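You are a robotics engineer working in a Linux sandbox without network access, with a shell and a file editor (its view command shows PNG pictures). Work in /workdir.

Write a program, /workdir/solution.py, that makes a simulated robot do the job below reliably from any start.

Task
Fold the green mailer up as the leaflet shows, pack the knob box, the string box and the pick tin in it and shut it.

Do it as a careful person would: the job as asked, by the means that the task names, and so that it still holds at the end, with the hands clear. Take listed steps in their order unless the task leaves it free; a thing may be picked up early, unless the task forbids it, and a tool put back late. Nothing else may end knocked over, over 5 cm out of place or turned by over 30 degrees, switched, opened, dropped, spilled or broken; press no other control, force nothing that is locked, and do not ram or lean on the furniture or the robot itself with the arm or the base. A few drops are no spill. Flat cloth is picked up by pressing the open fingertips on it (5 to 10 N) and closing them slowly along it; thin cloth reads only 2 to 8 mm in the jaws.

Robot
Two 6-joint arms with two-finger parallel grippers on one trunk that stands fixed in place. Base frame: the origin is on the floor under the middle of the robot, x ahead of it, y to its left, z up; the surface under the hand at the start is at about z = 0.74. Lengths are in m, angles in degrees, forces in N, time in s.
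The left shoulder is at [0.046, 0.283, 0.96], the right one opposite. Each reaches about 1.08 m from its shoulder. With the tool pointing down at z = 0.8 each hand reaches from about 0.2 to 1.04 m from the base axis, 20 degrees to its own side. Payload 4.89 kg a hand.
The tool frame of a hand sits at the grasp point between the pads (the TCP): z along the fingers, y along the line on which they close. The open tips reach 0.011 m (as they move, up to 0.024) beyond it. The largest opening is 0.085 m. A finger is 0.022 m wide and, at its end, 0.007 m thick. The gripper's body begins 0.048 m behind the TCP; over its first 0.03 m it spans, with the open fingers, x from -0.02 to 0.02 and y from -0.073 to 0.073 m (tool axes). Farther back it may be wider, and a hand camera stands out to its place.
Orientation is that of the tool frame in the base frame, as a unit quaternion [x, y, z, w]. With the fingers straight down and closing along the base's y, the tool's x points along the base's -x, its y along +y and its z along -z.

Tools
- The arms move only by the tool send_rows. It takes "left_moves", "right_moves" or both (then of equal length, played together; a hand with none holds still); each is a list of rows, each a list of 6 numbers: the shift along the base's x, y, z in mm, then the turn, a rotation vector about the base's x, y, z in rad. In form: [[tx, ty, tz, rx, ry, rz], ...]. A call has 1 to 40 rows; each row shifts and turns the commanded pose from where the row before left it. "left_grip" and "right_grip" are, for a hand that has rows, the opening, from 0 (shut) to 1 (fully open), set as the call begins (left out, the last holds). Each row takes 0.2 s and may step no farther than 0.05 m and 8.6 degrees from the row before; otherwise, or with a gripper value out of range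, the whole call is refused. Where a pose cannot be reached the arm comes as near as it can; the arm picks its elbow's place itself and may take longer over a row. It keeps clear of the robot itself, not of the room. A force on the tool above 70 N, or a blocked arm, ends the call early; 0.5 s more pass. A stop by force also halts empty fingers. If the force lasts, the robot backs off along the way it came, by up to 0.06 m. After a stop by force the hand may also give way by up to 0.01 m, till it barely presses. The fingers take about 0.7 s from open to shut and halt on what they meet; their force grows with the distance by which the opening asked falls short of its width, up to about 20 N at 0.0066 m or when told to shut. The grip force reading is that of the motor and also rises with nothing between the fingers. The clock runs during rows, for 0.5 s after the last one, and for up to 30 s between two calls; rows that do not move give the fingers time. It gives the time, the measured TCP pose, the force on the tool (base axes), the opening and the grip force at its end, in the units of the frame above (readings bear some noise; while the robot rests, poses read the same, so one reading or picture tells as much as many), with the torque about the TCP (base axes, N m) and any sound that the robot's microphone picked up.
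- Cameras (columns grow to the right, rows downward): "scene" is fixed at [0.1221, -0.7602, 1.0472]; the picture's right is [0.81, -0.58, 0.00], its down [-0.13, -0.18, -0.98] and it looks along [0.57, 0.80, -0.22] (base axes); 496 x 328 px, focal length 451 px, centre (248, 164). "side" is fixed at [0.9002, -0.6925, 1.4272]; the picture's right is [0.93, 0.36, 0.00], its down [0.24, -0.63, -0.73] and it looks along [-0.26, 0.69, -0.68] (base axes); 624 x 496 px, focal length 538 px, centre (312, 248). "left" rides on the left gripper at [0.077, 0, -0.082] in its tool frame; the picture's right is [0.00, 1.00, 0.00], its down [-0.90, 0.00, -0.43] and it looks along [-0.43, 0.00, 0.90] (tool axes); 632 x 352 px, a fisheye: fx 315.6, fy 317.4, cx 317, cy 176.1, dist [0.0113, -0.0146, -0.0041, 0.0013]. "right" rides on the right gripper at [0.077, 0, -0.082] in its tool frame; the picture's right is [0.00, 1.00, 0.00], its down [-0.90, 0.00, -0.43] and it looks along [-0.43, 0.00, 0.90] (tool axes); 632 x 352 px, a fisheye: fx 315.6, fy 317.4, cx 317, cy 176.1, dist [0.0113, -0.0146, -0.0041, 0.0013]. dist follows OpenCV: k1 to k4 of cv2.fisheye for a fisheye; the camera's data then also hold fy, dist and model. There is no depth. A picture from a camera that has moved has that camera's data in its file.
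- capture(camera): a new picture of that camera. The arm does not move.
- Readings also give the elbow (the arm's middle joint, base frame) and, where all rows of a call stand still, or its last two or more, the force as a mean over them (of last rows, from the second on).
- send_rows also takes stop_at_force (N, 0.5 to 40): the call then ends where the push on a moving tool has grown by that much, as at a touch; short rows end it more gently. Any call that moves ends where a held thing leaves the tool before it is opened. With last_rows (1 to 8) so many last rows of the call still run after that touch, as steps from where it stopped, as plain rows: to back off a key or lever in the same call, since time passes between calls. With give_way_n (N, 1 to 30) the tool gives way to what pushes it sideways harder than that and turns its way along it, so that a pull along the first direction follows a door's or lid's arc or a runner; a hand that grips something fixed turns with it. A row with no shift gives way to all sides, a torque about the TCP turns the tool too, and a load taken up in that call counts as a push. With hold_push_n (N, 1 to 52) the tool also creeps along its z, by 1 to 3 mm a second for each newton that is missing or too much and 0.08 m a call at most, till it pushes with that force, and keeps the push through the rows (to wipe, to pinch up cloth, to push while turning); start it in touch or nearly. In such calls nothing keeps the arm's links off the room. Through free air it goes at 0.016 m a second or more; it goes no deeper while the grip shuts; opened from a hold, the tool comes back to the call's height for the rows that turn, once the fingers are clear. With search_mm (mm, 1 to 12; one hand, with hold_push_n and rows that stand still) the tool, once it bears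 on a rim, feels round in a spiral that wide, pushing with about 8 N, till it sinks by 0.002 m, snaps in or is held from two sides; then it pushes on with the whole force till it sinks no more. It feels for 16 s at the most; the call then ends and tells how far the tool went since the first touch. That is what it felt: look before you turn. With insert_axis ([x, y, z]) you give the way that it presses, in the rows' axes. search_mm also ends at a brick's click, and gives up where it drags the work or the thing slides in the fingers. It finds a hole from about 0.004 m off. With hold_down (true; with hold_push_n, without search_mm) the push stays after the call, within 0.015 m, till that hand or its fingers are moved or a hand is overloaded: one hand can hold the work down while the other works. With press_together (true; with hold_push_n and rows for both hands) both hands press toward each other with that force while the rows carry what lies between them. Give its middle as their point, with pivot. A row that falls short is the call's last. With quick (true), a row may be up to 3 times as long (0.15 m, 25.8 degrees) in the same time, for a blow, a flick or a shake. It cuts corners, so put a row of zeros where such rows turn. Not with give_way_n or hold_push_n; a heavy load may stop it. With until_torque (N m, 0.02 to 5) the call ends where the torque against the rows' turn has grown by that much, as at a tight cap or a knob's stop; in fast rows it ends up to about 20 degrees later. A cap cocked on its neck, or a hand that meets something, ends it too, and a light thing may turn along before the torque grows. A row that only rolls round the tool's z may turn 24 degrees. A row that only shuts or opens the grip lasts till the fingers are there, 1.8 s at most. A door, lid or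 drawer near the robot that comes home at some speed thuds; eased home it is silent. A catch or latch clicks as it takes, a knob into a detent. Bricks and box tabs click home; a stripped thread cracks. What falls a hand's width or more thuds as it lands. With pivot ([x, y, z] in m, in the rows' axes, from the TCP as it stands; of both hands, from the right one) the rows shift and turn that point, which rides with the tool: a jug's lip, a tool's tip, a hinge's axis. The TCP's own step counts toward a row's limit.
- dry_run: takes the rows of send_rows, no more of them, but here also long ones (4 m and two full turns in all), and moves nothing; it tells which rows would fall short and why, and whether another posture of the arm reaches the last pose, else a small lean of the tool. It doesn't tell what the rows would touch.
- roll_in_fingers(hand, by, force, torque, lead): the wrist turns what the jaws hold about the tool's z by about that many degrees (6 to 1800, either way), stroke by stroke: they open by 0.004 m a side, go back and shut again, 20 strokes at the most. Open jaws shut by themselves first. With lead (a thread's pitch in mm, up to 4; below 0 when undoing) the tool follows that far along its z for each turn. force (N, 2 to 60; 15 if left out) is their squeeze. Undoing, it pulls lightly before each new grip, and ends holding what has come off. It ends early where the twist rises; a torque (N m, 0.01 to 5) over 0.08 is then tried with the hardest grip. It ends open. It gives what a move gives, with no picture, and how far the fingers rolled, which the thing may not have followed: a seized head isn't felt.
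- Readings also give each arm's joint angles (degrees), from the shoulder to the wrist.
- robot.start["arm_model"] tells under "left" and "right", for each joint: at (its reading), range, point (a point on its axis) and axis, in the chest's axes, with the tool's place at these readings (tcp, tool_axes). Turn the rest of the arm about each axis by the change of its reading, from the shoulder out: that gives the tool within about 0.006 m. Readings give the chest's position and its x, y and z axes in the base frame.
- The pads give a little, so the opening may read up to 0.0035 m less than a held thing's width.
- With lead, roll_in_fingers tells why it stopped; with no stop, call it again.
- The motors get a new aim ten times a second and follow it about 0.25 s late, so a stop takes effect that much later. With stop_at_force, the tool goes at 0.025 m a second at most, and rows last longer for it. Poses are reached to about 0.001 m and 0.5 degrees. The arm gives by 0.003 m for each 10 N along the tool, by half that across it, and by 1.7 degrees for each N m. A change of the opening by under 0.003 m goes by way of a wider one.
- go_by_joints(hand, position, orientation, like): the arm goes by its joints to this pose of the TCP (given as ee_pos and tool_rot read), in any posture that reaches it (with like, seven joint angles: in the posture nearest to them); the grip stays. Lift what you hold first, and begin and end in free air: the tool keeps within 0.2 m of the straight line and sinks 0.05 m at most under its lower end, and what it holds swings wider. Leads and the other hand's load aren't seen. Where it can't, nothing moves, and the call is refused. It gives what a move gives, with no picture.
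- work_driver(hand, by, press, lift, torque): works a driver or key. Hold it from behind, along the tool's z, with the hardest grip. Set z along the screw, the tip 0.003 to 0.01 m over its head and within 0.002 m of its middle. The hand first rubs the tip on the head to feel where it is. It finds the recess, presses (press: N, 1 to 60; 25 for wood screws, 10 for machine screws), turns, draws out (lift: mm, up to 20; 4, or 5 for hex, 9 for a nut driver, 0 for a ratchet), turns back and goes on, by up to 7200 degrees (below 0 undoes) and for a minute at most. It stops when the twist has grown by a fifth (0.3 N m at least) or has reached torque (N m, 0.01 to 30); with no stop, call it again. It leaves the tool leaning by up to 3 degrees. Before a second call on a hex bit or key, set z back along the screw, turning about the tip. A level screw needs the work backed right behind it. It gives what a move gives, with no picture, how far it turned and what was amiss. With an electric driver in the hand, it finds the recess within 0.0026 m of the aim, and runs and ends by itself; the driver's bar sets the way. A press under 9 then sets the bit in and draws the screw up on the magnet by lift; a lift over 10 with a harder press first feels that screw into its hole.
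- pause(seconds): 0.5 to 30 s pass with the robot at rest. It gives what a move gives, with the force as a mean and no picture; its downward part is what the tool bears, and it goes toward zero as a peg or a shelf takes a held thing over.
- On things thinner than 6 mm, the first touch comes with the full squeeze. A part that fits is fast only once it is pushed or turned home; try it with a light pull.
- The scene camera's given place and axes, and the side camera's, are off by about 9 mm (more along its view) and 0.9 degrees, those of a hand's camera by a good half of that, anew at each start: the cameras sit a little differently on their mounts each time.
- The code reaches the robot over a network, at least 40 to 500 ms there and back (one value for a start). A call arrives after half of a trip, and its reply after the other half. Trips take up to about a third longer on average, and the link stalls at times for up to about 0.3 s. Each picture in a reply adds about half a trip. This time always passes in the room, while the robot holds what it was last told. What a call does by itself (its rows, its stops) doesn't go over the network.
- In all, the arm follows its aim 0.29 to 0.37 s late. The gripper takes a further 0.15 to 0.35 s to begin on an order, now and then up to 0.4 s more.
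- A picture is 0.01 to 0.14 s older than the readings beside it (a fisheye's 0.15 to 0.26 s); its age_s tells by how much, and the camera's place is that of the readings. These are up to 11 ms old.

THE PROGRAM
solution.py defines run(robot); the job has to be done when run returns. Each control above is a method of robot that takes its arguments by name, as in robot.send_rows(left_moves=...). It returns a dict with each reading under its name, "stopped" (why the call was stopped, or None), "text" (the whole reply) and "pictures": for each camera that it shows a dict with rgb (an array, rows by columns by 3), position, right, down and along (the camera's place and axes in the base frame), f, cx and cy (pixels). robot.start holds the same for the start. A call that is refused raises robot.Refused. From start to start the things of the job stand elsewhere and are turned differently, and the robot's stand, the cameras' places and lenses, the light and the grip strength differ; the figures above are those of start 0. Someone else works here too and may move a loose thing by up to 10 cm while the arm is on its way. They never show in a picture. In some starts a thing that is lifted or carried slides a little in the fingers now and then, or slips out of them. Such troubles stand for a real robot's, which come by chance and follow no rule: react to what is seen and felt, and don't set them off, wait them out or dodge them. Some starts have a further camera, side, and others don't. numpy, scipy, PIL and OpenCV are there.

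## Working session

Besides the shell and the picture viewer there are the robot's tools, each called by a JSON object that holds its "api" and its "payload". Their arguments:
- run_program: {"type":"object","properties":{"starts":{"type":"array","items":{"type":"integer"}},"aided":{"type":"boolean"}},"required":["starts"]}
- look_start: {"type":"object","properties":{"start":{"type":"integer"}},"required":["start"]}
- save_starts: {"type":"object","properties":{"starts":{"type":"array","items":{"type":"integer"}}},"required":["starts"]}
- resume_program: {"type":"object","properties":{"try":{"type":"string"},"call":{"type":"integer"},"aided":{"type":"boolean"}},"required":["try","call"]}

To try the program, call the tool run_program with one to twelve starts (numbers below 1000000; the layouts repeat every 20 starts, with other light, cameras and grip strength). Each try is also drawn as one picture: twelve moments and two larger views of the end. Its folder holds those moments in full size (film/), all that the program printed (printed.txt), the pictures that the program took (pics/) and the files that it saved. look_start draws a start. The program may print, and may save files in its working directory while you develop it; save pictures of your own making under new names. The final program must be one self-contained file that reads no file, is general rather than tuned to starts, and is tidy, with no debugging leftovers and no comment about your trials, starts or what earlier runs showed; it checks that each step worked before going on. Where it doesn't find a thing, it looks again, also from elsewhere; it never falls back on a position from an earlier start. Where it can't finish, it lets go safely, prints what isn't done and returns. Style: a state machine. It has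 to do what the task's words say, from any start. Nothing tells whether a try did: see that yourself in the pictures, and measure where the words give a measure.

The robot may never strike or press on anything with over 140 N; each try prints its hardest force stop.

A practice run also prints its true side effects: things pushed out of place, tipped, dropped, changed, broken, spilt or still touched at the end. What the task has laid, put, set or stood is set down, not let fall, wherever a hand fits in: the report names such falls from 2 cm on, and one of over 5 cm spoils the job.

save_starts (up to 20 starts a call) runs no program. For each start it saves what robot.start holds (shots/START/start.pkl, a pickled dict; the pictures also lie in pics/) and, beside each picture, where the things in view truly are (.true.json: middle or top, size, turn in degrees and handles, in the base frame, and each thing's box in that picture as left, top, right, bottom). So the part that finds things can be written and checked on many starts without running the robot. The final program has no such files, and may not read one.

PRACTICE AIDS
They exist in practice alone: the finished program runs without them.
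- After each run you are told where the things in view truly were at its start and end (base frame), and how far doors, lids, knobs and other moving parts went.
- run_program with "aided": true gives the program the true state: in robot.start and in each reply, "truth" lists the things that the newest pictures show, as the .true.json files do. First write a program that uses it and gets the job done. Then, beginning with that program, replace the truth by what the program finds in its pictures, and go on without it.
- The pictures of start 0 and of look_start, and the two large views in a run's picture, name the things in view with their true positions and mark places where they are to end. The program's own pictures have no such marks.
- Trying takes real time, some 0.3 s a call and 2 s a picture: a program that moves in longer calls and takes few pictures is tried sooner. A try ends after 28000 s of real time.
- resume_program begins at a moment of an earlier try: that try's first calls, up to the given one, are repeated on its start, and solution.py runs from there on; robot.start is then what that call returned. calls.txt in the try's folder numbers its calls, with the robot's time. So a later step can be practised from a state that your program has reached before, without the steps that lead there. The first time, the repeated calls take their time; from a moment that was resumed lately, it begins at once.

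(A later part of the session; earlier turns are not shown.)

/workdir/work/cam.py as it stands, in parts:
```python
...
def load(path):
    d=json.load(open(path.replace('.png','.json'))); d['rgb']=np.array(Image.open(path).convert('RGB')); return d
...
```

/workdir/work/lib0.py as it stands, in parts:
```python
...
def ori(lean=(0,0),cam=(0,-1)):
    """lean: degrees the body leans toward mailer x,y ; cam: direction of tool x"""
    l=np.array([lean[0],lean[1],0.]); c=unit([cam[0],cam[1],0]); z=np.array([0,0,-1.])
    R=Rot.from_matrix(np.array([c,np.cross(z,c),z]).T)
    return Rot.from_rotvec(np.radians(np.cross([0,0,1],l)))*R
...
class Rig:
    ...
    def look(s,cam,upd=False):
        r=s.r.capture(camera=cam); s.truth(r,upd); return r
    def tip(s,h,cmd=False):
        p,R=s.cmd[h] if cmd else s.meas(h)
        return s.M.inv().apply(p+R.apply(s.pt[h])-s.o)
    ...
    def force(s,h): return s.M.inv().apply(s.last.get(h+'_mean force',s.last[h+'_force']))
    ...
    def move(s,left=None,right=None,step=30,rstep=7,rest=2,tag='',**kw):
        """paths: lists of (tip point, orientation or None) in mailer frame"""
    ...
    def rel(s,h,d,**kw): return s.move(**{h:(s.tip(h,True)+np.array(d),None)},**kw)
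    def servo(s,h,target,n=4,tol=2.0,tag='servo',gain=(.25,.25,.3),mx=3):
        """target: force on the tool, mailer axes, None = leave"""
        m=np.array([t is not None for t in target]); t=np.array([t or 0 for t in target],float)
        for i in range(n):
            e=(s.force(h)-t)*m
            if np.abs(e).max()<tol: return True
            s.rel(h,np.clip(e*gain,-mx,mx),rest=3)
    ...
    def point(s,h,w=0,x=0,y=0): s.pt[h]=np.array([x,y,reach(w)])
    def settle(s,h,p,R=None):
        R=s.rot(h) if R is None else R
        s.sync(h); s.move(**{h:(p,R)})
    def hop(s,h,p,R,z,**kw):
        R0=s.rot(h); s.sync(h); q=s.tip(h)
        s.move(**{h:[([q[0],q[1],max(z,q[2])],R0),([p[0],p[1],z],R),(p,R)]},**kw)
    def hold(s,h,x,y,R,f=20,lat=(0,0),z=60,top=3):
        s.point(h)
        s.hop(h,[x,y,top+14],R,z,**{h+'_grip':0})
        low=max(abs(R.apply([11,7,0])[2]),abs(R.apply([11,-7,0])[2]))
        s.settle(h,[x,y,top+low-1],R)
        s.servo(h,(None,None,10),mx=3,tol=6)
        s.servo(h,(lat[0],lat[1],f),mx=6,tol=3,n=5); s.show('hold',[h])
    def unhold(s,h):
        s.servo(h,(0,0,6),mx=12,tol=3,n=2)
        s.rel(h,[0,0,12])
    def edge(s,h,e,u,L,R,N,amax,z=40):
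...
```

{"api": "resume_program", "payload": {"try": "011_start14", "call": 23, "aided": true}}

```text
start 14: the program ran to its end; ended at 104 s after 27 calls; force stops 0; side effects: parts box flap is still touched; parts box left side is still touched; parts box left roll is still touched; parts box left inner is still touched; parts box left dust is still touched; picture: runs/013_start14/film.png
truly, at the start (base frame, m): green mailer middle [0.493, -0.163, 0.741], turned -82.0 degrees; knob box middle [0.46, 0.192, 0.751], turned -141.0 degrees; green mailer inside top [0.497, -0.163, 0.743], turned -82.0 degrees; string box middle [0.725, 0.044, 0.749], turned 26.0 degrees; pick tin middle [0.621, 0.091, 0.748], turned 115.0 degrees; green mailer right back ear middle [0.589, -0.268, 0.741], turned to 0.0 degrees (shut 90.0, open 0.0); green mailer right wall top middle [0.516, -0.324, 0.741], turned to -0.0 degrees (shut 90.0, open 0.0); green mailer right outer wall middle [0.511, -0.291, 0.741], turned to -0.0 degrees (shut 90.0, open 0.0); green mailer right lid wing middle [0.669, -0.248, 0.741], turned to 0.0 degrees (shut 90.0, open 0.0); green mailer right inner wall middle [0.521, -0.357, 0.741], turned to -0.0 degrees (shut 90.0, open 0.0); green mailer back wall middle [0.574, -0.151, 0.741], turned to -0.0 degrees (shut 90.0, open 0.0); green mailer right front ear middle [0.43, -0.291, 0.741], turned to -0.0 degrees (shut 90.0, open 0.0); green mailer lid middle [0.653, -0.14, 0.741], turned to -0.0 degrees (shut 90.0, open 0.0); saddle bridge middle [0.61, 0.283, 0.747], turned -87.0 degrees; tailpiece middle [0.61, 0.22, 0.746], turned -93.0 degrees; dome knob middle [0.71, 0.283, 0.749], turned -90.0 degrees
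truly, at the end (base frame, m): green mailer middle [0.387, -0.146, 0.742], turned -108.0 degrees; knob box middle [0.46, 0.192, 0.751], turned -141.0 degrees; green mailer inside top [0.391, -0.148, 0.743], turned -108.0 degrees; string box middle [0.725, 0.044, 0.749], turned 26.0 degrees; pick tin middle [0.621, 0.091, 0.748], turned 115.0 degrees; green mailer left wall top middle [0.438, 0.008, 0.741], turned to -0.0 degrees (shut 90.0, open 0.0); green mailer left inner wall middle [0.448, 0.04, 0.741], turned to 0.2 degrees (shut 90.0, open 0.0); green mailer right lid wing middle [0.38, -0.259, 0.849], turned to 0.0 degrees (shut 90.0, open 0.0); green mailer left back ear middle [0.464, -0.048, 0.769], turned to 0.0 degrees (shut 90.0, open 0.0); green mailer left outer wall middle [0.427, -0.024, 0.741], turned to -0.1 degrees (shut 90.0, open 0.0); green mailer lid middle [0.414, -0.155, 0.849], turned to -11.9 degrees (shut 90.0, open 0.0); green mailer tuck flap middle [0.394, -0.149, 0.92], turned to 31.7 degrees (shut 90.0, open 0.0); green mailer left lid wing middle [0.449, -0.052, 0.849], turned to -1.2 degrees (shut 90.0, open 0.0); green mailer right back ear middle [0.392, -0.272, 0.769], turned to -1.4 degrees (shut 90.0, open 0.0); green mailer left front ear middle [0.347, -0.01, 0.742], turned to 0.4 degrees (shut 90.0, open 0.0); green mailer back wall middle [0.427, -0.16, 0.771], turned to 107.5 degrees (shut 90.0, open 0.0)
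truly, parts that move: green mailer right back ear turns from 90 (shut) to 0 (open) degrees: 0 at the start, -1.4 to 0 on the way, -1.4 at the end; green mailer right wall top turns from 90 (shut) to 0 (open) degrees: -0 at the start, -0 to -0 on the way, -0 at the end; green mailer right outer wall turns from 90 (shut) to 0 (open) degrees: -0 at the start, -0 to -0 on the way, 0 at the end; green mailer right lid wing turns from 90 (shut) to 0 (open) degrees: 0 at the start, 0 to 0 on the way, 0 at the end; green mailer right inner wall turns from 90 (shut) to 0 (open) degrees: -0 at the start, -0 to -0 on the way, -0 at the end; green mailer back wall turns from 90 (shut) to 0 (open) degrees: -0 at the start, -0 to 115.2 on the way, 107.5 at the end; green mailer right front ear turns from 90 (shut) to 0 (open) degrees: -0 at the start, -0 to -0 on the way, 0 at the end; green mailer lid turns from 90 (shut) to 0 (open) degrees: -0 at the start, -48.5 to 11.9 on the way, -11.9 at the end
  T 53.2 M[0. 0. 1.] yaw -82.0 tilt 0 TF=24.0
3 pre L[-20.7 -14.8   4.2] F[-1.  -7.1 36.3] w0.1 R[ 58.2 281.4  10.3] F[-0.3  0.   0.1] w85.4
4 under (l F[-0.9 -7.1 36.5]) R[ 57.3 235.9  30.6] F[ 1.   1.4 -0.4] w85.4
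  T  M[0. 0. 1.] yaw -82.0 tilt 0 B=7.4 LID=6.0 TF=27.4
6 a20 (l F[-0.8 -6.7 36.3]) R[ 57.9 232.1  63.4] F[ 0.6  0.8 -1.2] w85.4
  T  M[0. 0. 1.] yaw -82.0 tilt 0 B=13.6 LID=9.9 TF=27.3
8 a40 (l F[-0.5 -6.3 36. ]) R[ 58.1 203.2 118.4] F[-0.3  0.9 -0.7] w85.4
  T  M[0. 0. 1.] yaw -82.0 tilt 0 B=29.8 LID=11.9 TF=28.8
10 a70 (l F[-0.8 -6.3 35.9]) R[ 58.9 126.7 173. ] F[-0.8  1.   0.6] w85.4
  T  M[0. 0. 1.] yaw -82.0 tilt 0 B=58.4 LID=11.4 TF=29.7
12 a100 (l F[-0.9 -6.4 36.1]) R[ 57.3  31.  180.6] F[0.1 0.3 1.6] w85.4
  T  M[0. 0. 1.] yaw -82.0 tilt 0 B=90.6 LID=10.4 TF=29.3
21 hold L[-159.6   -0.9    3.8] F[-0.5 -2.7 23.8] w0.1 (r F[-0.1  0.2 -0.2])
  T  M[ -31.6 -102.6    2. ] yaw -108.0 tilt 0 B=55.0 LID=1.4 TF=25.1
23 a120 (l F[-0.4 -3.2 24. ]) R[ 59.1 -28.4 161.1] F[-0.   0.6  0.3] w85.4
  T  M[ -31.6 -102.6    2. ] yaw -108.0 tilt 0 B=71.7 LID=3.5 TF=25.2
25 a140 (l F[ 2.7 -1.5 23.4]) R[ 56.9 -74.4 121.9] F[-5.7  4.9 13. ] w86.1
  T  M[ -31.6 -102.6    4. ] yaw -108.0 tilt 1 B=115.2 LID=-48.5 TF=54.7 lO=-6.1 lT=4.4
27 a150 (l F[ 2.9 -1.6 23.4]) R[ 58.4 -94.9  93.9] F[0.4 0.6 1.2] w85.3
  T  M[ -31.6 -102.6    2. ] yaw -108.0 tilt 0 B=107.5 LID=-11.9 TF=31.7 lW=-1.2 rBE=-1.4
```

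```bash
cd /workdir; ls; ls work runs; cat work/lib0.py; cat work/e1.py
```

```text
pics
runs
shots
solution.py
start0
work
runs:
002_start0
003_start14
004_start14
005_start14
006_start14
007_start14
008_start14
009_start14
010_start14
011_start14
012_start14
013_start14

work:
a.png
b.png
cam.py
e1.py
geom.py
lib0.py
m_scene0.png
m_scene1.png
m_side0.png
m_side1.png
mont.py
rect.py
top.py
import numpy as np
from scipy.spatial.transform import Rotation as Rot
np.set_printoptions(precision=1,suppress=True,linewidth=200)
def reach(w): return np.sqrt(57.5**2-(w/2-5.7)**2)-33.2
def unit(v): v=np.array(v,float); return v/np.linalg.norm(v)
def ori(lean=(0,0),cam=(0,-1)):
    """lean: degrees the body leans toward mailer x,y ; cam: direction of tool x"""
    l=np.array([lean[0],lean[1],0.]); c=unit([cam[0],cam[1],0]); z=np.array([0,0,-1.])
    R=Rot.from_matrix(np.array([c,np.cross(z,c),z]).T)
    return Rot.from_rotvec(np.radians(np.cross([0,0,1],l)))*R
SH={'front wall':'F','back wall':'B','lid':'LID','tuck flap':'TF','left lid wing':'lW','right lid wing':'rW','left front ear':'lFE','right front ear':'rFE','left back ear':'lBE','right back ear':'rBE','left outer wall':'lO','right outer wall':'rO','left wall top':'lT','right wall top':'rT','left inner wall':'lI','right inner wall':'rI'}
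class Rig:
    def __init__(s,robot):
        s.r=robot; s.last=robot.start; s.cmd={}; s.ang={}; s.things={}
        s.o=None; s.pt={h:np.array([0,0,24.]) for h in ('left','right')}
        if 'left_ee_pos' not in s.last: s.last=robot.pause(seconds=.5)
        for h in ('left','right'): s.sync(h)
        s.truth(robot.start,True)
        if s.o is None: s.look('side',True)
    def sync(s,h):
        s.cmd[h]=s.meas(h)
    def meas(s,h):
        return np.array(s.last[h+'_ee_pos'])*1000,Rot.from_quat(s.last[h+'_tool_rot'])
    def truth(s,r,upd=False):
        a={}; m=''
        for t in r.get('truth',[]):
            s.things[t['name']]=t
            if t['name']=='green mailer':
                c=np.array(t['centre'])*1000
                if upd: s.o=np.array([c[0],c[1],740.]); s.yaw=t['yaw']; s.M=Rot.from_euler('z',t['yaw'],degrees=True)
                m=f"M{s.M.inv().apply(c-s.o)} yaw {t['yaw']} tilt {t['tilt']}"
            elif t['name'][13:] in SH: a[SH[t['name'][13:]]]=t['now']
        s.ang.update(a)
        print('  T',r.get('clock',''),m,' '.join(f'{k}={a[k]:.1f}' for k in SH.values() if k in a and abs(a[k])>.45))
    def look(s,cam,upd=False):
        r=s.r.capture(camera=cam); s.truth(r,upd); return r
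    def tip(s,h,cmd=False):
        p,R=s.cmd[h] if cmd else s.meas(h)
        return s.M.inv().apply(p+R.apply(s.pt[h])-s.o)
    def rot(s,h): return s.M.inv()*s.cmd[h][1]
    def force(s,h): return s.M.inv().apply(s.last.get(h+'_mean force',s.last[h+'_force']))
    def world(s,h,p,R):
        R=s.M*R; return s.o+s.M.apply(p)-R.apply(s.pt[h]),R
    def move(s,left=None,right=None,step=30,rstep=7,rest=2,tag='',**kw):
        """paths: lists of (tip point, orientation or None) in mailer frame"""
        P={h:(w if isinstance(w,list) else [w]) for h,w in (('left',left),('right',right)) if w is not None}
        cur={h:(s.tip(h,True),s.rot(h)) for h in P}; seq={h:[] for h in P}
        for i in range(max(len(w) for w in P.values())):
            tg={}
            for h,w in P.items():
                p,R=w[min(i,len(w)-1)]; tg[h]=(cur[h][0] if p is None else np.array(p,float),cur[h][1] if R is None else R)
            n=max(int(np.ceil(max(np.linalg.norm(tg[h][0]-cur[h][0])/step,np.degrees((tg[h][1]*cur[h][1].inv()).magnitude())/rstep,1e-3)-1e-6)) for h in P)
            for h in P:
                w=(tg[h][1]*cur[h][1].inv()).as_rotvec()
                for k in range(1,n+1): seq[h].append(s.world(h,cur[h][0]+(tg[h][0]-cur[h][0])*k/n,Rot.from_rotvec(w*k/n)*cur[h][1]))
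            cur=tg
        rows={}
        for h in P:
            q=[s.cmd[h]]+seq[h]
            rows[h]=[list(map(float,np.r_[b[0]-a[0],(b[1]*a[1].inv()).as_rotvec()])) for a,b in zip(q,q[1:])]+[[0.]*6]*rest
            s.cmd[h]=q[-1]
        n=len(rows[h])
        for i in range(0,n,40):
            s.last=s.r.send_rows(**{h+'_moves':rows[h][i:i+40] for h in P},**kw)
            if s.last['stopped']: break
        if s.last['stopped'] or 'hold_push_n' in kw or 'give_way_n' in kw:
            for h in P: s.sync(h)
        s.show(tag,P)
        return s.last
    def show(s,tag,hands=('left','right')):
        known=('left','right','chest','clock')
        extra=[l for l in s.last['text'].split('\n') if not l.startswith(known)]
        if tag or extra: print(f"{s.r._n if isinstance(s.r._n,int) else ''} {tag}",*[f"{h[0].upper()}{s.tip(h)} F{s.force(h)} w{s.last[h+'_gripper_width']*1000:.1f}" if h in hands else f"({h[0]} F{s.force(h)})" for h in ('left','right')],*extra)
    def pause(s,t,tag='pause'):
        s.last=s.r.pause(seconds=t); s.show(tag)
    def rel(s,h,d,**kw): return s.move(**{h:(s.tip(h,True)+np.array(d),None)},**kw)
    def servo(s,h,target,n=4,tol=2.0,tag='servo',gain=(.25,.25,.3),mx=3):
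        """target: force on the tool, mailer axes, None = leave"""
        m=np.array([t is not None for t in target]); t=np.array([t or 0 for t in target],float)
        for i in range(n):
            e=(s.force(h)-t)*m
            if np.abs(e).max()<tol: return True
            s.rel(h,np.clip(e*gain,-mx,mx),rest=3)
    def grip(s,h,w):
        s.rel(h,[0,0,0],rest=4,**{h+'_grip':min(1,w/85)})
    def point(s,h,w=0,x=0,y=0): s.pt[h]=np.array([x,y,reach(w)])
    def settle(s,h,p,R=None):
        R=s.rot(h) if R is None else R
        s.sync(h); s.move(**{h:(p,R)})
    def hop(s,h,p,R,z,**kw):
        R0=s.rot(h); s.sync(h); q=s.tip(h)
        s.move(**{h:[([q[0],q[1],max(z,q[2])],R0),([p[0],p[1],z],R),(p,R)]},**kw)
    def hold(s,h,x,y,R,f=20,lat=(0,0),z=60,top=3):
        s.point(h)
        s.hop(h,[x,y,top+14],R,z,**{h+'_grip':0})
        low=max(abs(R.apply([11,7,0])[2]),abs(R.apply([11,-7,0])[2]))
        s.settle(h,[x,y,top+low-1],R)
        s.servo(h,(None,None,10),mx=3,tol=6)
        s.servo(h,(lat[0],lat[1],f),mx=6,tol=3,n=5); s.show('hold',[h])
    def unhold(s,h):
        s.servo(h,(0,0,6),mx=12,tol=3,n=2)
        s.rel(h,[0,0,12])
    def edge(s,h,e,u,L,R,N,amax,z=40):
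        e=np.array([e[0],e[1],0.]);u=np.array([u[0],u[1],0.]); s.point(h)
        half=max(abs(R.apply([11,7,0])@u),abs(R.apply([11,-7,0])@u))
        p=e-u*(half+3)
        s.hop(h,p+[0,0,10],R,z,**{h+'_grip':0}); s.settle(h,p+[0,0,.5],R)
        s.servo(h,(None,None,3),tol=1.5)
        k=int(abs(u[1])>.5); t=[None,None,2]; t[k]=-N*u[k]
        s.servo(h,t,n=9,mx=2.5,tol=1.7); s.show('edge',[h])
        p0=s.tip(h,True)
        s.move(**{h:[(p0+u*L*(1-np.cos(a))+[0,0,.6+L*np.sin(a)],None) for a in np.radians(np.linspace(0,amax,13)[1:])]},rest=3,tag='arc')
        s.rel(h,-u*(L*(1-np.cos(np.radians(amax)))+8),step=8)
def run(robot):
    g=Rig(robot)
    R=ori((60,0)); sy=np.sign(R.apply([0,1,0])[0])
    g.point('right',85,0,sy*42.6)
    g.move(right=[([60,282,50],R),([60,282,18],R)]); g.settle('right',[58,280,10.5]); g.show('pre')
    g.move(right=[([58,255,10.5],None),([58,243,16],None),([58,235,30],None)],step=4,tag='under',rest=3); g.look('right')
    r=183
    def pt(a): a=np.radians(a); return ([58,51.6+r*np.cos(a)+11*min(a/.5,1),r*np.sin(a)],None)
    a0=10
    for a in (20,40,70,100):
        g.move(right=[pt(b) for b in np.linspace(a0,a,7)[1:]],tag=f'a{a}',rest=3); a0=a; g.look('right')
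    g.unhold('left')
    g.hold('left',-160,0,ori((-25,0)),25,z=25)
    g.look('right')
    for a in (120,140,150):
        g.move(right=[pt(b) for b in np.linspace(a0,a,7)[1:]],tag=f'a{a}',rest=3); a0=a; g.look('right')
```

View /workdir/start0/pics/000_side.png

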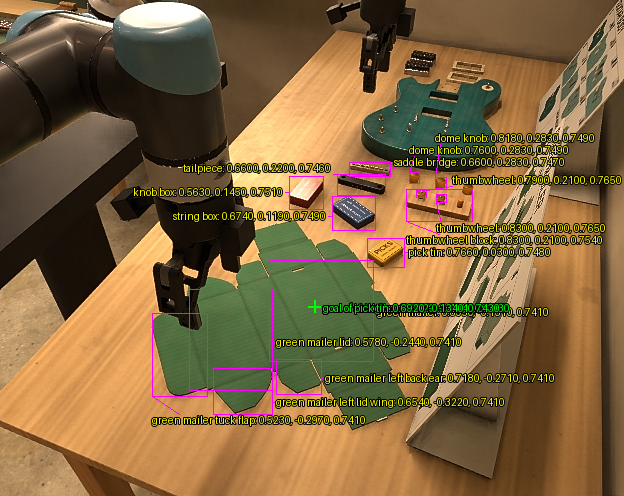

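```bash
cd /workdir; cat > work/st.py <<'EOF'
def half(R,n,hx=11,hy=7): return abs(R.apply([1,0,0])@n)*hx+abs(R.apply([0,1,0])@n)*hy
def onflap(hinge,e0,e1,a,r,R,hy=7):
    """tip centre touching the outer face of a flap at angle a (from e0 toward e1), r from hinge"""
    a=np.radians(a); e0=np.array(e0,float); e1=np.array(e1,float)
    d=e0*np.cos(a)+e1*np.sin(a); n=-e0*np.sin(a)+e1*np.cos(a)
    return (np.array(hinge,float)+d*r-n*(1.5+half(R,n,11,hy)),R)
def pressto(g,h,p,n=4,fmax=40):
    for i in range(n):
        e=np.array(p)-g.tip(h)
        if abs(e[2])<.7 or np.linalg.norm(g.force(h))>fmax: break
        f=g.force(h)
        g.rel(h,[f[0]*.15,f[1]*.1,np.clip(e[2]*1.2,-4,4)],rest=3,tag='press')
def prelift(g):
    g.hold('left',0,30,ori((-25,0)),38,(0,-8))
    g.edge('right',(0,267),(0,-1),54.5,ori(),17,50)
    g.servo('left',(0,8,38))
    g.move(right=[([150,267,70],None),([150,-130,70],None)])
    g.edge('right',(28,-111.8),(0,1),60.2,ori(),18,50)
    g.move(right=[([100,-135,70],None)])
    g.unhold('left')
def walls(g):
    g.hold('left',-158,0,ori((-25,0)),30,z=30)
    R=ori((60,0)); sy=np.sign(R.apply([0,1,0])[0])
    g.move(right=[([150,-130,90],None),([100,285,90],None)],right_grip=1)
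    g.point('right',85,0,sy*46.1)
    g.move(right=[([60,282,50],R),([60,282,15],R)]); g.settle('right',[60,280,7.5])
    H=[60,51.6,1.5]; f=lambda a,r,R:onflap(H,[0,1,0],[0,0,1],a,r,R,3.5)
    g.move(right=[([60,255,7.5],None),([60,243,13],None),([60,235,27],None)],step=5,rest=0)
    g.move(right=[f(a,183,R) for a in np.linspace(15,146,24)],tag='over',rest=3); g.look('side')
    R2=ori((25,20)); w=(R2*R.inv()).as_rotvec()
    g.move(right=[f(146-6*t,183-137*t,Rot.from_rotvec(w*min(1,1.5*t))*R) for t in np.linspace(0,1,15)],tag='slid',rest=3); g.look('side')
    g.move(right=[f(a,46,R2) for a in np.linspace(140,160,8)],tag='160',rest=3)
    pressto(g,'right',f(160,46,R2)[0]); g.look('side')
    R3=ori((35,55)); w=(R3*R2.inv()).as_rotvec()
    g.move(right=[f(160-80*t,46,Rot.from_rotvec(w*t)*R2) for t in np.linspace(0,1,14)],tag='back'); g.look('side')
EOF
cat > work/e1.py <<'EOF'
def run(robot):
    g=Rig(robot)
    prelift(g); g.look('side',True)
    walls(g)
EOF
cat > work/mk.sh <<'EOF'
cd /workdir; cat work/lib0.py work/st.py work/e1.py > solution.py; python -c "import ast;ast.parse(open('/workdir/solution.py').read())"
EOF
sh work/mk.sh; ls shots/14/pics; python - <<'EOF'
import json,glob
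for s in (1,10,14,16):
    for f in glob.glob(f'/workdir/shots/{s}/pics/*scene*.true.json'):
        d=json.load(open(f))
        d=d if isinstance(d,list) else d.get('things',d)
        for t in d:
            if t['name'] in('green mailer','knob box','string box','pick tin'): print(s,t['name'],t['centre'],t['yaw'])
    print([x.split('_')[-1] for x in glob.glob(f'/workdir/shots/{s}/pics/*.png')])
EOF
```

```text
000_left.json
000_left.png
000_left.true.json
000_right.json
000_right.png
000_right.true.json
000_scene.json
000_scene.png
000_scene.true.json
000_side.json
000_side.png
000_side.true.json
1 green mailer [0.635, -0.074, 0.741] -100.0
1 knob box [0.542, 0.2, 0.751] -157.0
1 string box [0.8, 0.252, 0.749] 34.0
1 pick tin [0.78, 0.137, 0.748] 134.0
['scene.png', 'left.png', 'right.png', 'side.png']
10 green mailer [0.556, -0.23, 0.741] -81.0
10 knob box [0.591, 0.124, 0.751] -76.0
10 string box [0.722, 0.016, 0.749] -145.0
10 pick tin [0.748, 0.111, 0.748] -124.0
['scene.png', 'left.png', 'right.png', 'side.png']
14 green mailer [0.493, -0.163, 0.741] -82.0
14 knob box [0.46, 0.192, 0.751] -141.0
14 string box [0.725, 0.044, 0.749] 26.0
14 pick tin [0.621, 0.091, 0.748] 115.0
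['scene.png', 'left.png', 'right.png', 'side.png']
16 green mailer [0.48, -0.156, 0.741] -81.0
16 knob box [0.541, 0.128, 0.751] 80.0
16 string box [0.64, 0.177, 0.749] 0.0
16 pick tin [0.421, 0.128, 0.748] 144.0
['scene.png', 'left.png', 'right.png', 'side.png']
```

{"api": "run_program", "payload": {"starts": [14], "aided": true}}

```text
start 14: the program ran to its end; ended at 149 s after 65 calls; force stops 0; side effects: parts box left side is still touched; parts box left roll is still touched; picture: runs/014_start14/film.png
truly, at the start (base frame, m): green mailer middle [0.493, -0.163, 0.741], turned -82.0 degrees; knob box middle [0.46, 0.192, 0.751], turned -141.0 degrees; green mailer inside top [0.497, -0.163, 0.743], turned -82.0 degrees; string box middle [0.725, 0.044, 0.749], turned 26.0 degrees; pick tin middle [0.621, 0.091, 0.748], turned 115.0 degrees; green mailer right back ear middle [0.589, -0.268, 0.741], turned to 0.0 degrees (shut 90.0, open 0.0); green mailer right wall top middle [0.516, -0.324, 0.741], turned to -0.0 degrees (shut 90.0, open 0.0); green mailer right outer wall middle [0.511, -0.291, 0.741], turned to -0.0 degrees (shut 90.0, open 0.0); green mailer right lid wing middle [0.669, -0.248, 0.741], turned to 0.0 degrees (shut 90.0, open 0.0); green mailer right inner wall middle [0.521, -0.357, 0.741], turned to -0.0 degrees (shut 90.0, open 0.0); green mailer back wall middle [0.574, -0.151, 0.741], turned to -0.0 degrees (shut 90.0, open 0.0); green mailer right front ear middle [0.43, -0.291, 0.741], turned to -0.0 degrees (shut 90.0, open 0.0); green mailer lid middle [0.653, -0.14, 0.741], turned to -0.0 degrees (shut 90.0, open 0.0); saddle bridge middle [0.61, 0.283, 0.747], turned -87.0 degrees;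 tailpiece middle [0.61, 0.22, 0.746], turned -93.0 degrees; dome knob middle [0.71, 0.283, 0.749], turned -90.0 degrees
truly, at the end (base frame, m): green mailer middle [0.484, -0.166, 0.742], turned -85.0 degrees; knob box middle [0.46, 0.192, 0.751], turned -141.0 degrees; green mailer inside top [0.488, -0.166, 0.743], turned -85.0 degrees; string box middle [0.725, 0.044, 0.749], turned 26.0 degrees; pick tin middle [0.621, 0.091, 0.748], turned 115.0 degrees; green mailer left wall top middle [0.469, -0.004, 0.741], turned to 0.4 degrees (shut 90.0, open 0.0); green mailer left inner wall middle [0.466, 0.029, 0.742], turned to 0.4 degrees (shut 90.0, open 0.0); green mailer left outer wall middle [0.472, -0.038, 0.741], turned to -0.1 degrees (shut 90.0, open 0.0); green mailer lid middle [0.547, -0.161, 0.852], turned to 0.7 degrees (shut 90.0, open 0.0); green mailer back wall middle [0.539, -0.161, 0.772], turned to 83.6 degrees (shut 90.0, open 0.0); green mailer left back ear middle [0.528, -0.044, 0.77], turned to -1.0 degrees (shut 90.0, open 0.0); green mailer left front ear middle [0.395, -0.057, 0.754], turned to 0.0 degrees (shut 90.0, open 0.0); green mailer right lid wing middle [0.557, -0.269, 0.852], turned to 0.0 degrees (shut 90.0, open 0.0); green mailer right back ear middle [0.55, -0.278, 0.77], turned to -1.0 degrees (shut 90.0, open 0.0); green mailer tuck flap middle [0.543, -0.161, 0.927], turned to 24.8 degrees (shut 90.0, open 0.0); green mailer left lid wing middle [0.537, -0.052, 0.852], turned to 0.1 degrees (shut 90.0, open 0.0)
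truly, parts that move: green mailer right back ear turns from 90 (shut) to 0 (open) degrees: 0 at the start, -15 to 0.1 on the way, -1 at the end; green mailer right wall top turns from 90 (shut) to 0 (open) degrees: -0 at the start, -0 to -0 on the way, -0 at the end; green mailer right outer wall turns from 90 (shut) to 0 (open) degrees: -0 at the start, -0 to 0.1 on the way, 0 at the end; green mailer right lid wing turns from 90 (shut) to 0 (open) degrees: 0 at the start, 0 to 0 on the way, 0 at the end; green mailer right inner wall turns from 90 (shut) to 0 (open) degrees: -0 at the start, -0 to -0 on the way, -0 at the end; green mailer back wall turns from 90 (shut) to 0 (open) degrees: -0 at the start, -0 to 143.1 on the way, 83.6 at the end; green mailer right front ear turns from 90 (shut) to 0 (open) degrees: -0 at the start, -0 to -0 on the way, -0 at the end; green mailer lid turns from 90 (shut) to 0 (open) degrees: -0 at the start, -0 to 8.6 on the way, 0.7 at the end
  T 0.0 M[0. 0. 1.] yaw -82.0 tilt 0 
8 hold L[-0.7 30.4  2.9] F[-2.  -7.6 35.1] w0.0 (r F[-0.1  0.2 -0.2])
20 edge (l F[-1.8 -8.  35.5]) R[ -0.1 278.4   0.2] F[ 1.3 17.   0.7] w0.0
21 arc (l F[-1.9 -8.5 35.4]) R[ -0.2 257.2  43.8] F[ 4.6 11.8  8. ] w0.0
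37 edge (l F[-1.8  7.6 38.4]) R[  26.9 -123.1    0.1] F[  3.4 -19.2   2.6] w0.0
38 arc (l F[-1.4  7.7 38.5]) R[ 27.  -97.4  50.3] F[  3.3 -12.1   9.8] w0.0
  T  M[0. 0. 2.] yaw -82.0 tilt 0 F=25.2
51 hold L[-158.    -0.2    2.9] F[-1.7 -1.4 28.8] w0.0 (r F[0.1 0.1 0. ])
56 over (l F[ 2.7 -1.3 28.4]) R[ 61.1 -94.2 113.5] F[-0.1 -0.   1.1] w85.4
  T  M[ 2.  -7.3  2. ] yaw -84.0 tilt 0 F=25.1 LID=8.6 TF=24.9 lBE=-0.8 lT=0.5
58 slid (l F[ 2.8 -1.2 28.4]) R[58.4 21.  36.4] F[0.3 1.  2.1] w85.4
  T  M[ 2.  -7.3  1. ] yaw -84.0 tilt 0 F=25.1 B=131.1 LID=1.2 lBE=-1.4 rBE=-1.4 lT=0.5
60 160 (l F[ 2.2 -1.2 28. ]) R[62.  11.1 24.3] F[6.2 5.5 9.3] w85.9
61 press (l F[ 1.9 -1.1 28.1]) R[63.  10.9 19.1] F[3.9 2.4 9.4] w85.1
62 press (l F[ 2.  -1.2 28.3]) R[62.7 11.4 19.3] F[1.8 0.7 7.5] w85.1
63 press (l F[ 2.1 -1.2 28.4]) R[62.5 11.8 19.8] F[0.7 2.9 5.1] w85.1
  T  M[ 0.9 -8.2  1. ] yaw -84.0 tilt 0 F=25.1 B=142.6 LID=0.9 lBE=-14.2 rBE=-14.2
65 back (l F[ 1.8 -1.4 28.4]) R[59.4 68.4 46.4] F[ 0.1 -0.1  0.6] w85.1
  T  M[ 0.9 -8.2  2. ] yaw -85.0 tilt 0 B=83.6 LID=0.7 TF=24.8 lBE=-1.0 rBE=-1.0
```

```bash
cd /workdir; python - <<'EOF'
import re
p='work/lib0.py'; s=open(p).read()
s=s.replace("def hold(s,h,x,y,R,f=20,lat=(0,0),z=60,top=3):\n        s.point(h)\n        s.hop(h,[x,y,top+14],R,z,**{h+'_grip':0})","def hold(s,h,x,y,R,f=20,lat=(0,0),z=60,top=3,w=0):\n        s.point(h,w)\n        s.hop(h,[x,y,top+14],R,z,**{h+'_grip':w/85})")
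open(p,'w').write(s)
p='work/st.py'; s=open(p).read()
s=s.replace("g.hold('left',-158,0,ori((-25,0)),30,z=30)","g.hold('left',-158,0,ori((-25,0),(-1,0)),38,z=40,w=75)")
s=s.replace("step=5,rest=0)","step=5,rest=3,tag='under'); g.look('left')")
s=s.replace("tag='over',rest=3); g.look('side')","tag='over',rest=3); g.look('left',True)")
s+='''
def front(g):
    g.point('right')
    R=ori((15,0))
    g.move(right=[([200,130,80],None),([220,0,80],R),([100,-135,60],R),([60,-135,20],R)],right_grip=0)
    H=[60,-51.6,1.5]; f=lambda a,r:onflap(H,[0,-1,0],[0,0,1],a,r,R)
    g.move(right=[([60,-115,20],None),([60,-100,32],None),([60,-85,42],None)]+[f(a,46) for a in np.linspace(80,140,9)],step=8,rest=3,tag='140'); g.look('left',True)
    g.move(right=[f(a,46) for a in np.linspace(140,160,6)],tag='160',rest=3)
    pressto(g,'right',f(160,46)[0]); g.look('left')
    g.move(right=[f(a,46) for a in np.linspace(160,75,12)],tag='back',rest=3); g.look('left',True)
'''
open(p,'w').write(s)
EOF
cat > work/e1.py <<'EOF'
def run(robot):
    g=Rig(robot)
    walls(g); front(g)
EOF
sh work/mk.sh; grep -n capture runs/014_start14/calls.txt | head -3
```

```text
43:43 95.4 s capture
56:56 129.6 s capture
58:58 134.8 s capture
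```

{"api": "resume_program", "payload": {"try": "014_start14", "call": 43, "aided": true}}

```text
start 14: the program ran to its end; ended at 182 s after 35 calls; force stops 0; side effects: parts box left roll is still touched; parts box left inner is still touched; picture: runs/015_start14/film.png
truly, at the start (base frame, m): green mailer middle [0.493, -0.163, 0.741], turned -82.0 degrees; knob box middle [0.46, 0.192, 0.751], turned -141.0 degrees; green mailer inside top [0.497, -0.163, 0.743], turned -82.0 degrees; string box middle [0.725, 0.044, 0.749], turned 26.0 degrees; pick tin middle [0.621, 0.091, 0.748], turned 115.0 degrees; green mailer right back ear middle [0.589, -0.268, 0.741], turned to 0.0 degrees (shut 90.0, open 0.0); green mailer right wall top middle [0.516, -0.324, 0.741], turned to -0.0 degrees (shut 90.0, open 0.0); green mailer right outer wall middle [0.511, -0.291, 0.741], turned to -0.0 degrees (shut 90.0, open 0.0); green mailer right lid wing middle [0.669, -0.248, 0.741], turned to 0.0 degrees (shut 90.0, open 0.0); green mailer right inner wall middle [0.521, -0.357, 0.741], turned to -0.0 degrees (shut 90.0, open 0.0); green mailer back wall middle [0.574, -0.151, 0.741], turned to -0.0 degrees (shut 90.0, open 0.0); green mailer right front ear middle [0.43, -0.291, 0.741], turned to -0.0 degrees (shut 90.0, open 0.0); green mailer lid middle [0.653, -0.14, 0.741], turned to -0.0 degrees (shut 90.0, open 0.0); saddle bridge middle [0.61, 0.283, 0.747], turned -87.0 degrees; tailpiece middle [0.61, 0.22, 0.746], turned -93.0 degrees; dome knob middle [0.71, 0.283, 0.749], turned -90.0 degrees
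truly, at the end (base frame, m): green mailer middle [0.497, -0.162, 0.742], turned -80.0 degrees; knob box middle [0.46, 0.192, 0.751], turned -141.0 degrees; green mailer inside top [0.501, -0.162, 0.743], turned -80.0 degrees; string box middle [0.725, 0.044, 0.749], turned 26.0 degrees; pick tin middle [0.621, 0.091, 0.748], turned 115.0 degrees; green mailer left wall top middle [0.47, -0.002, 0.741], turned to -0.9 degrees (shut 90.0, open 0.0); green mailer left outer wall middle [0.475, -0.035, 0.741], turned to -0.0 degrees (shut 90.0, open 0.0); green mailer left inner wall middle [0.464, 0.031, 0.741], turned to 1.1 degrees (shut 90.0, open 0.0); green mailer right front ear middle [0.455, -0.285, 0.771], turned to -33.9 degrees (shut 90.0, open 0.0); green mailer left back ear middle [0.534, -0.037, 0.77], turned to -10.7 degrees (shut 90.0, open 0.0); green mailer front wall middle [0.448, -0.171, 0.772], turned to 93.2 degrees (shut 90.0, open 0.0); green mailer left front ear middle [0.416, -0.061, 0.771], turned to -33.9 degrees (shut 90.0, open 0.0); green mailer right outer wall middle [0.519, -0.29, 0.742], turned to 0.1 degrees (shut 90.0, open 0.0); green mailer left lid wing middle [0.537, -0.045, 0.852], turned to 0.1 degrees (shut 90.0, open 0.0); green mailer right wall top middle [0.525, -0.323, 0.742], turned to 0.0 degrees (shut 90.0, open 0.0); green mailer right back ear middle [0.574, -0.268, 0.77], turned to -10.7 degrees (shut 90.0, open 0.0)
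truly, parts that move: green mailer right back ear turns from 90 (shut) to 0 (open) degrees: 0 at the start, -24.3 to 0.1 on the way, -10.7 at the end; green mailer right wall top turns from 90 (shut) to 0 (open) degrees: -0 at the start, -0 to 0.1 on the way, 0 at the end; green mailer right outer wall turns from 90 (shut) to 0 (open) degrees: -0 at the start, -0 to 0.2 on the way, 0.1 at the end; green mailer right lid wing turns from 90 (shut) to 0 (open) degrees: 0 at the start, 0 to 0 on the way, 0 at the end; green mailer right inner wall turns from 90 (shut) to 0 (open) degrees: -0 at the start, -0 to -0 on the way, -0 at the end; green mailer back wall turns from 90 (shut) to 0 (open) degrees: -0 at the start, -0 to 146.6 on the way, 85.7 at the end; green mailer right front ear turns from 90 (shut) to 0 (open) degrees: -0 at the start, -65.7 to -0 on the way, -33.9 at the end; green mailer lid turns from 90 (shut) to 0 (open) degrees: -0 at the start, -0 to 9.1 on the way, 1 at the end
  T 95.4 M[0. 0. 2.] yaw -82.0 tilt 0 F=25.2
8 hold L[-156.5   -1.1    5.1] F[-1.2 -2.1 37.2] w79.3 (r F[ 0.1  0.1 -0.2])
12 under (l F[-1.4 -3.3 37.3]) R[ 59.7 236.4  27. ] F[ 0.3  0.9 -0.5] w85.1
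  T  M[-1.   0.1 12. ] yaw -82.0 tilt 4 B=3.8 LID=3.4 TF=26.1 lO=1.9 lT=1.0 lI=1.6
14 over (l F[ 1.4 -2.2 36. ]) R[ 60.7 -94.2 113.5] F[-0.1  0.5  0.3] w85.1
  T  M[0. 0. 2.] yaw -82.0 tilt 0 F=25.1 LID=9.0 TF=25.5 lBE=-0.8 lT=-1.2 lI=1.5
16 slid (l F[ 1.7 -2.2 36. ]) R[58.6 21.2 36.8] F[-0.   1.2  2.2] w86.1
  T  M[0. 0. 1.] yaw -82.0 tilt 0 F=25.1 B=135.0 LID=1.6 lBE=-1.5 rBE=-1.5 lT=-1.2 lI=1.5
18 160 (l F[ 0.8 -2.4 35.9]) R[62.4 11.8 25.5] F[ 6.7  6.5 11.3] w85.1
19 press (l F[ 0.9 -2.  35.9]) R[63.5 11.5 20.9] F[ 3.9  2.  11.6] w84.2
20 press (l F[ 0.8 -2.2 35.9]) R[63.5 11.6 19. ] F[ 2.5  0.9 10.8] w84.2
21 press (l F[ 1.2 -2.5 35.9]) R[63.1 11.8 19.2] F[-0.1  2.7  7.1] w84.2
22 press (l F[ 1.1 -2.8 35.8]) R[62.4 12.1 19.8] F[-1.   3.6  5.4] w84.2
  T  M[-0.1 -1.   1. ] yaw -83.0 tilt 0 F=25.1 B=146.3 LID=1.3 lBE=-24.3 rBE=-24.3 lT=-1.2 lI=1.4
24 back (l F[ 0.8 -2.6 35.9]) R[61.1 68.9 45.8] F[-0.1  0.   0.3] w85.3
  T  M[-0.1 -1.   2. ] yaw -83.0 tilt 0 B=86.7 LID=1.0 TF=24.9 lBE=-10.7 rBE=-10.7 lT=-1.2 lI=1.4
27 140 (l F[ 0.3  0.3 35.8]) R[ 60.2 -23.9  38.8] F[-0.6 -3.4  0.7] w0.0
  T  M[0. 0. 2.] yaw -81.0 tilt 0 F=132.7 B=86.4 lBE=-10.7 rBE=-10.7 lT=-0.7 lI=1.4
29 160 (l F[ 0.9  2.8 34.9]) R[ 59.9 -13.5  31. ] F[  0.3 -13.3  20.3] w0.0
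30 press (l F[ 0.9  2.5 35. ]) R[ 59.9 -11.4  28. ] F[-1.  -7.8 21.3] w0.0
31 press (l F[ 1.2  2.8 35.3]) R[ 59.9 -10.1  24.9] F[-3.1 -1.6 23.1] w0.0
32 press (l F[ 0.9  2.7 35.3]) R[59.8 -9.3 21. ] F[-2.2  3.  16.4] w0.0
33 press (l F[ 0.5  2.5 35.3]) R[ 60.1 -12.   20.4] F[0.8 0.4 6.7] w0.0
  T  M[-0.4  4.1  1. ] yaw -80.0 tilt 0 F=158.5 B=85.7 lFE=-65.7 rFE=-65.7 lBE=-10.7 rBE=-10.7 lT=-1.0 lI=1.2
35 back (l F[ 0.1  1.7 35.3]) R[ 59.5 -74.3  43.1] F[-0.1 -0.4 -0.1] w0.0
  T  M[0. 0. 2.] yaw -80.0 tilt 0 F=93.2 lFE=-33.9 rFE=-33.9 lBE=-10.7 rBE=-10.7 lT=-0.9 lI=1.1
```

```bash
cd /workdir; cat >> work/st.py <<'EOF'
def ears(g,s,amax=150):
    h='right' if s>0 else 'left'; o='left' if s>0 else 'right'
    g.point(h)
    def bk(a,z=14): return onflap([95*s,51.6,z],[s,0,0],[0,-1,0],a,33,ori((45*s,np.interp(a,[0,90],[5,-20]))))
    def fr(a,z=12):
        n=np.array([-s*np.sin(np.radians(a)),np.cos(np.radians(a))])
        return onflap([95*s,-51.6,z],[s,0,0],[0,1,0],a,33,ori(-n*[25,8]))
    R=bk(-50)[1]
    g.move(**{h:[([190*s,-100,70],None),([190*s,110,60],R),([120*s,110,20],R)]+[bk(a) for a in np.linspace(-50,90,15)]},tag='be90',rest=3); g.look(h)
    g.move(**{h:[bk(a) for a in np.linspace(90,amax,8)]},tag='beM',rest=3); g.look(h)
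    g.move(**{h:[bk(a) for a in np.linspace(amax,50,8)]+[([170*s,0,50],None)]}); g.look(h)
    g.move(**{h:[([170*s,-110,70],ori()),([110*s,-110,30],fr(-55)[1])]+[fr(a) for a in np.linspace(-55,90,15)]},tag='fe90',rest=3); g.look(h)
    g.move(**{h:[fr(a) for a in np.linspace(90,amax,8)]},tag='feM',rest=3); g.look(h)
    g.move(**{h:[fr(a) for a in np.linspace(amax,50,8)]+[([170*s,0,50],None)]}); g.look(h)
EOF
cat > work/e1.py <<'EOF'
def run(robot):
    g=Rig(robot)
    g.move(right=[([60,-110,60],None)])
    ears(g,1)
EOF
sh work/mk.sh; tail -2 runs/015_start14/calls.txt
```

```text
77 181.5 s send_rows
78 181.9 s capture
```

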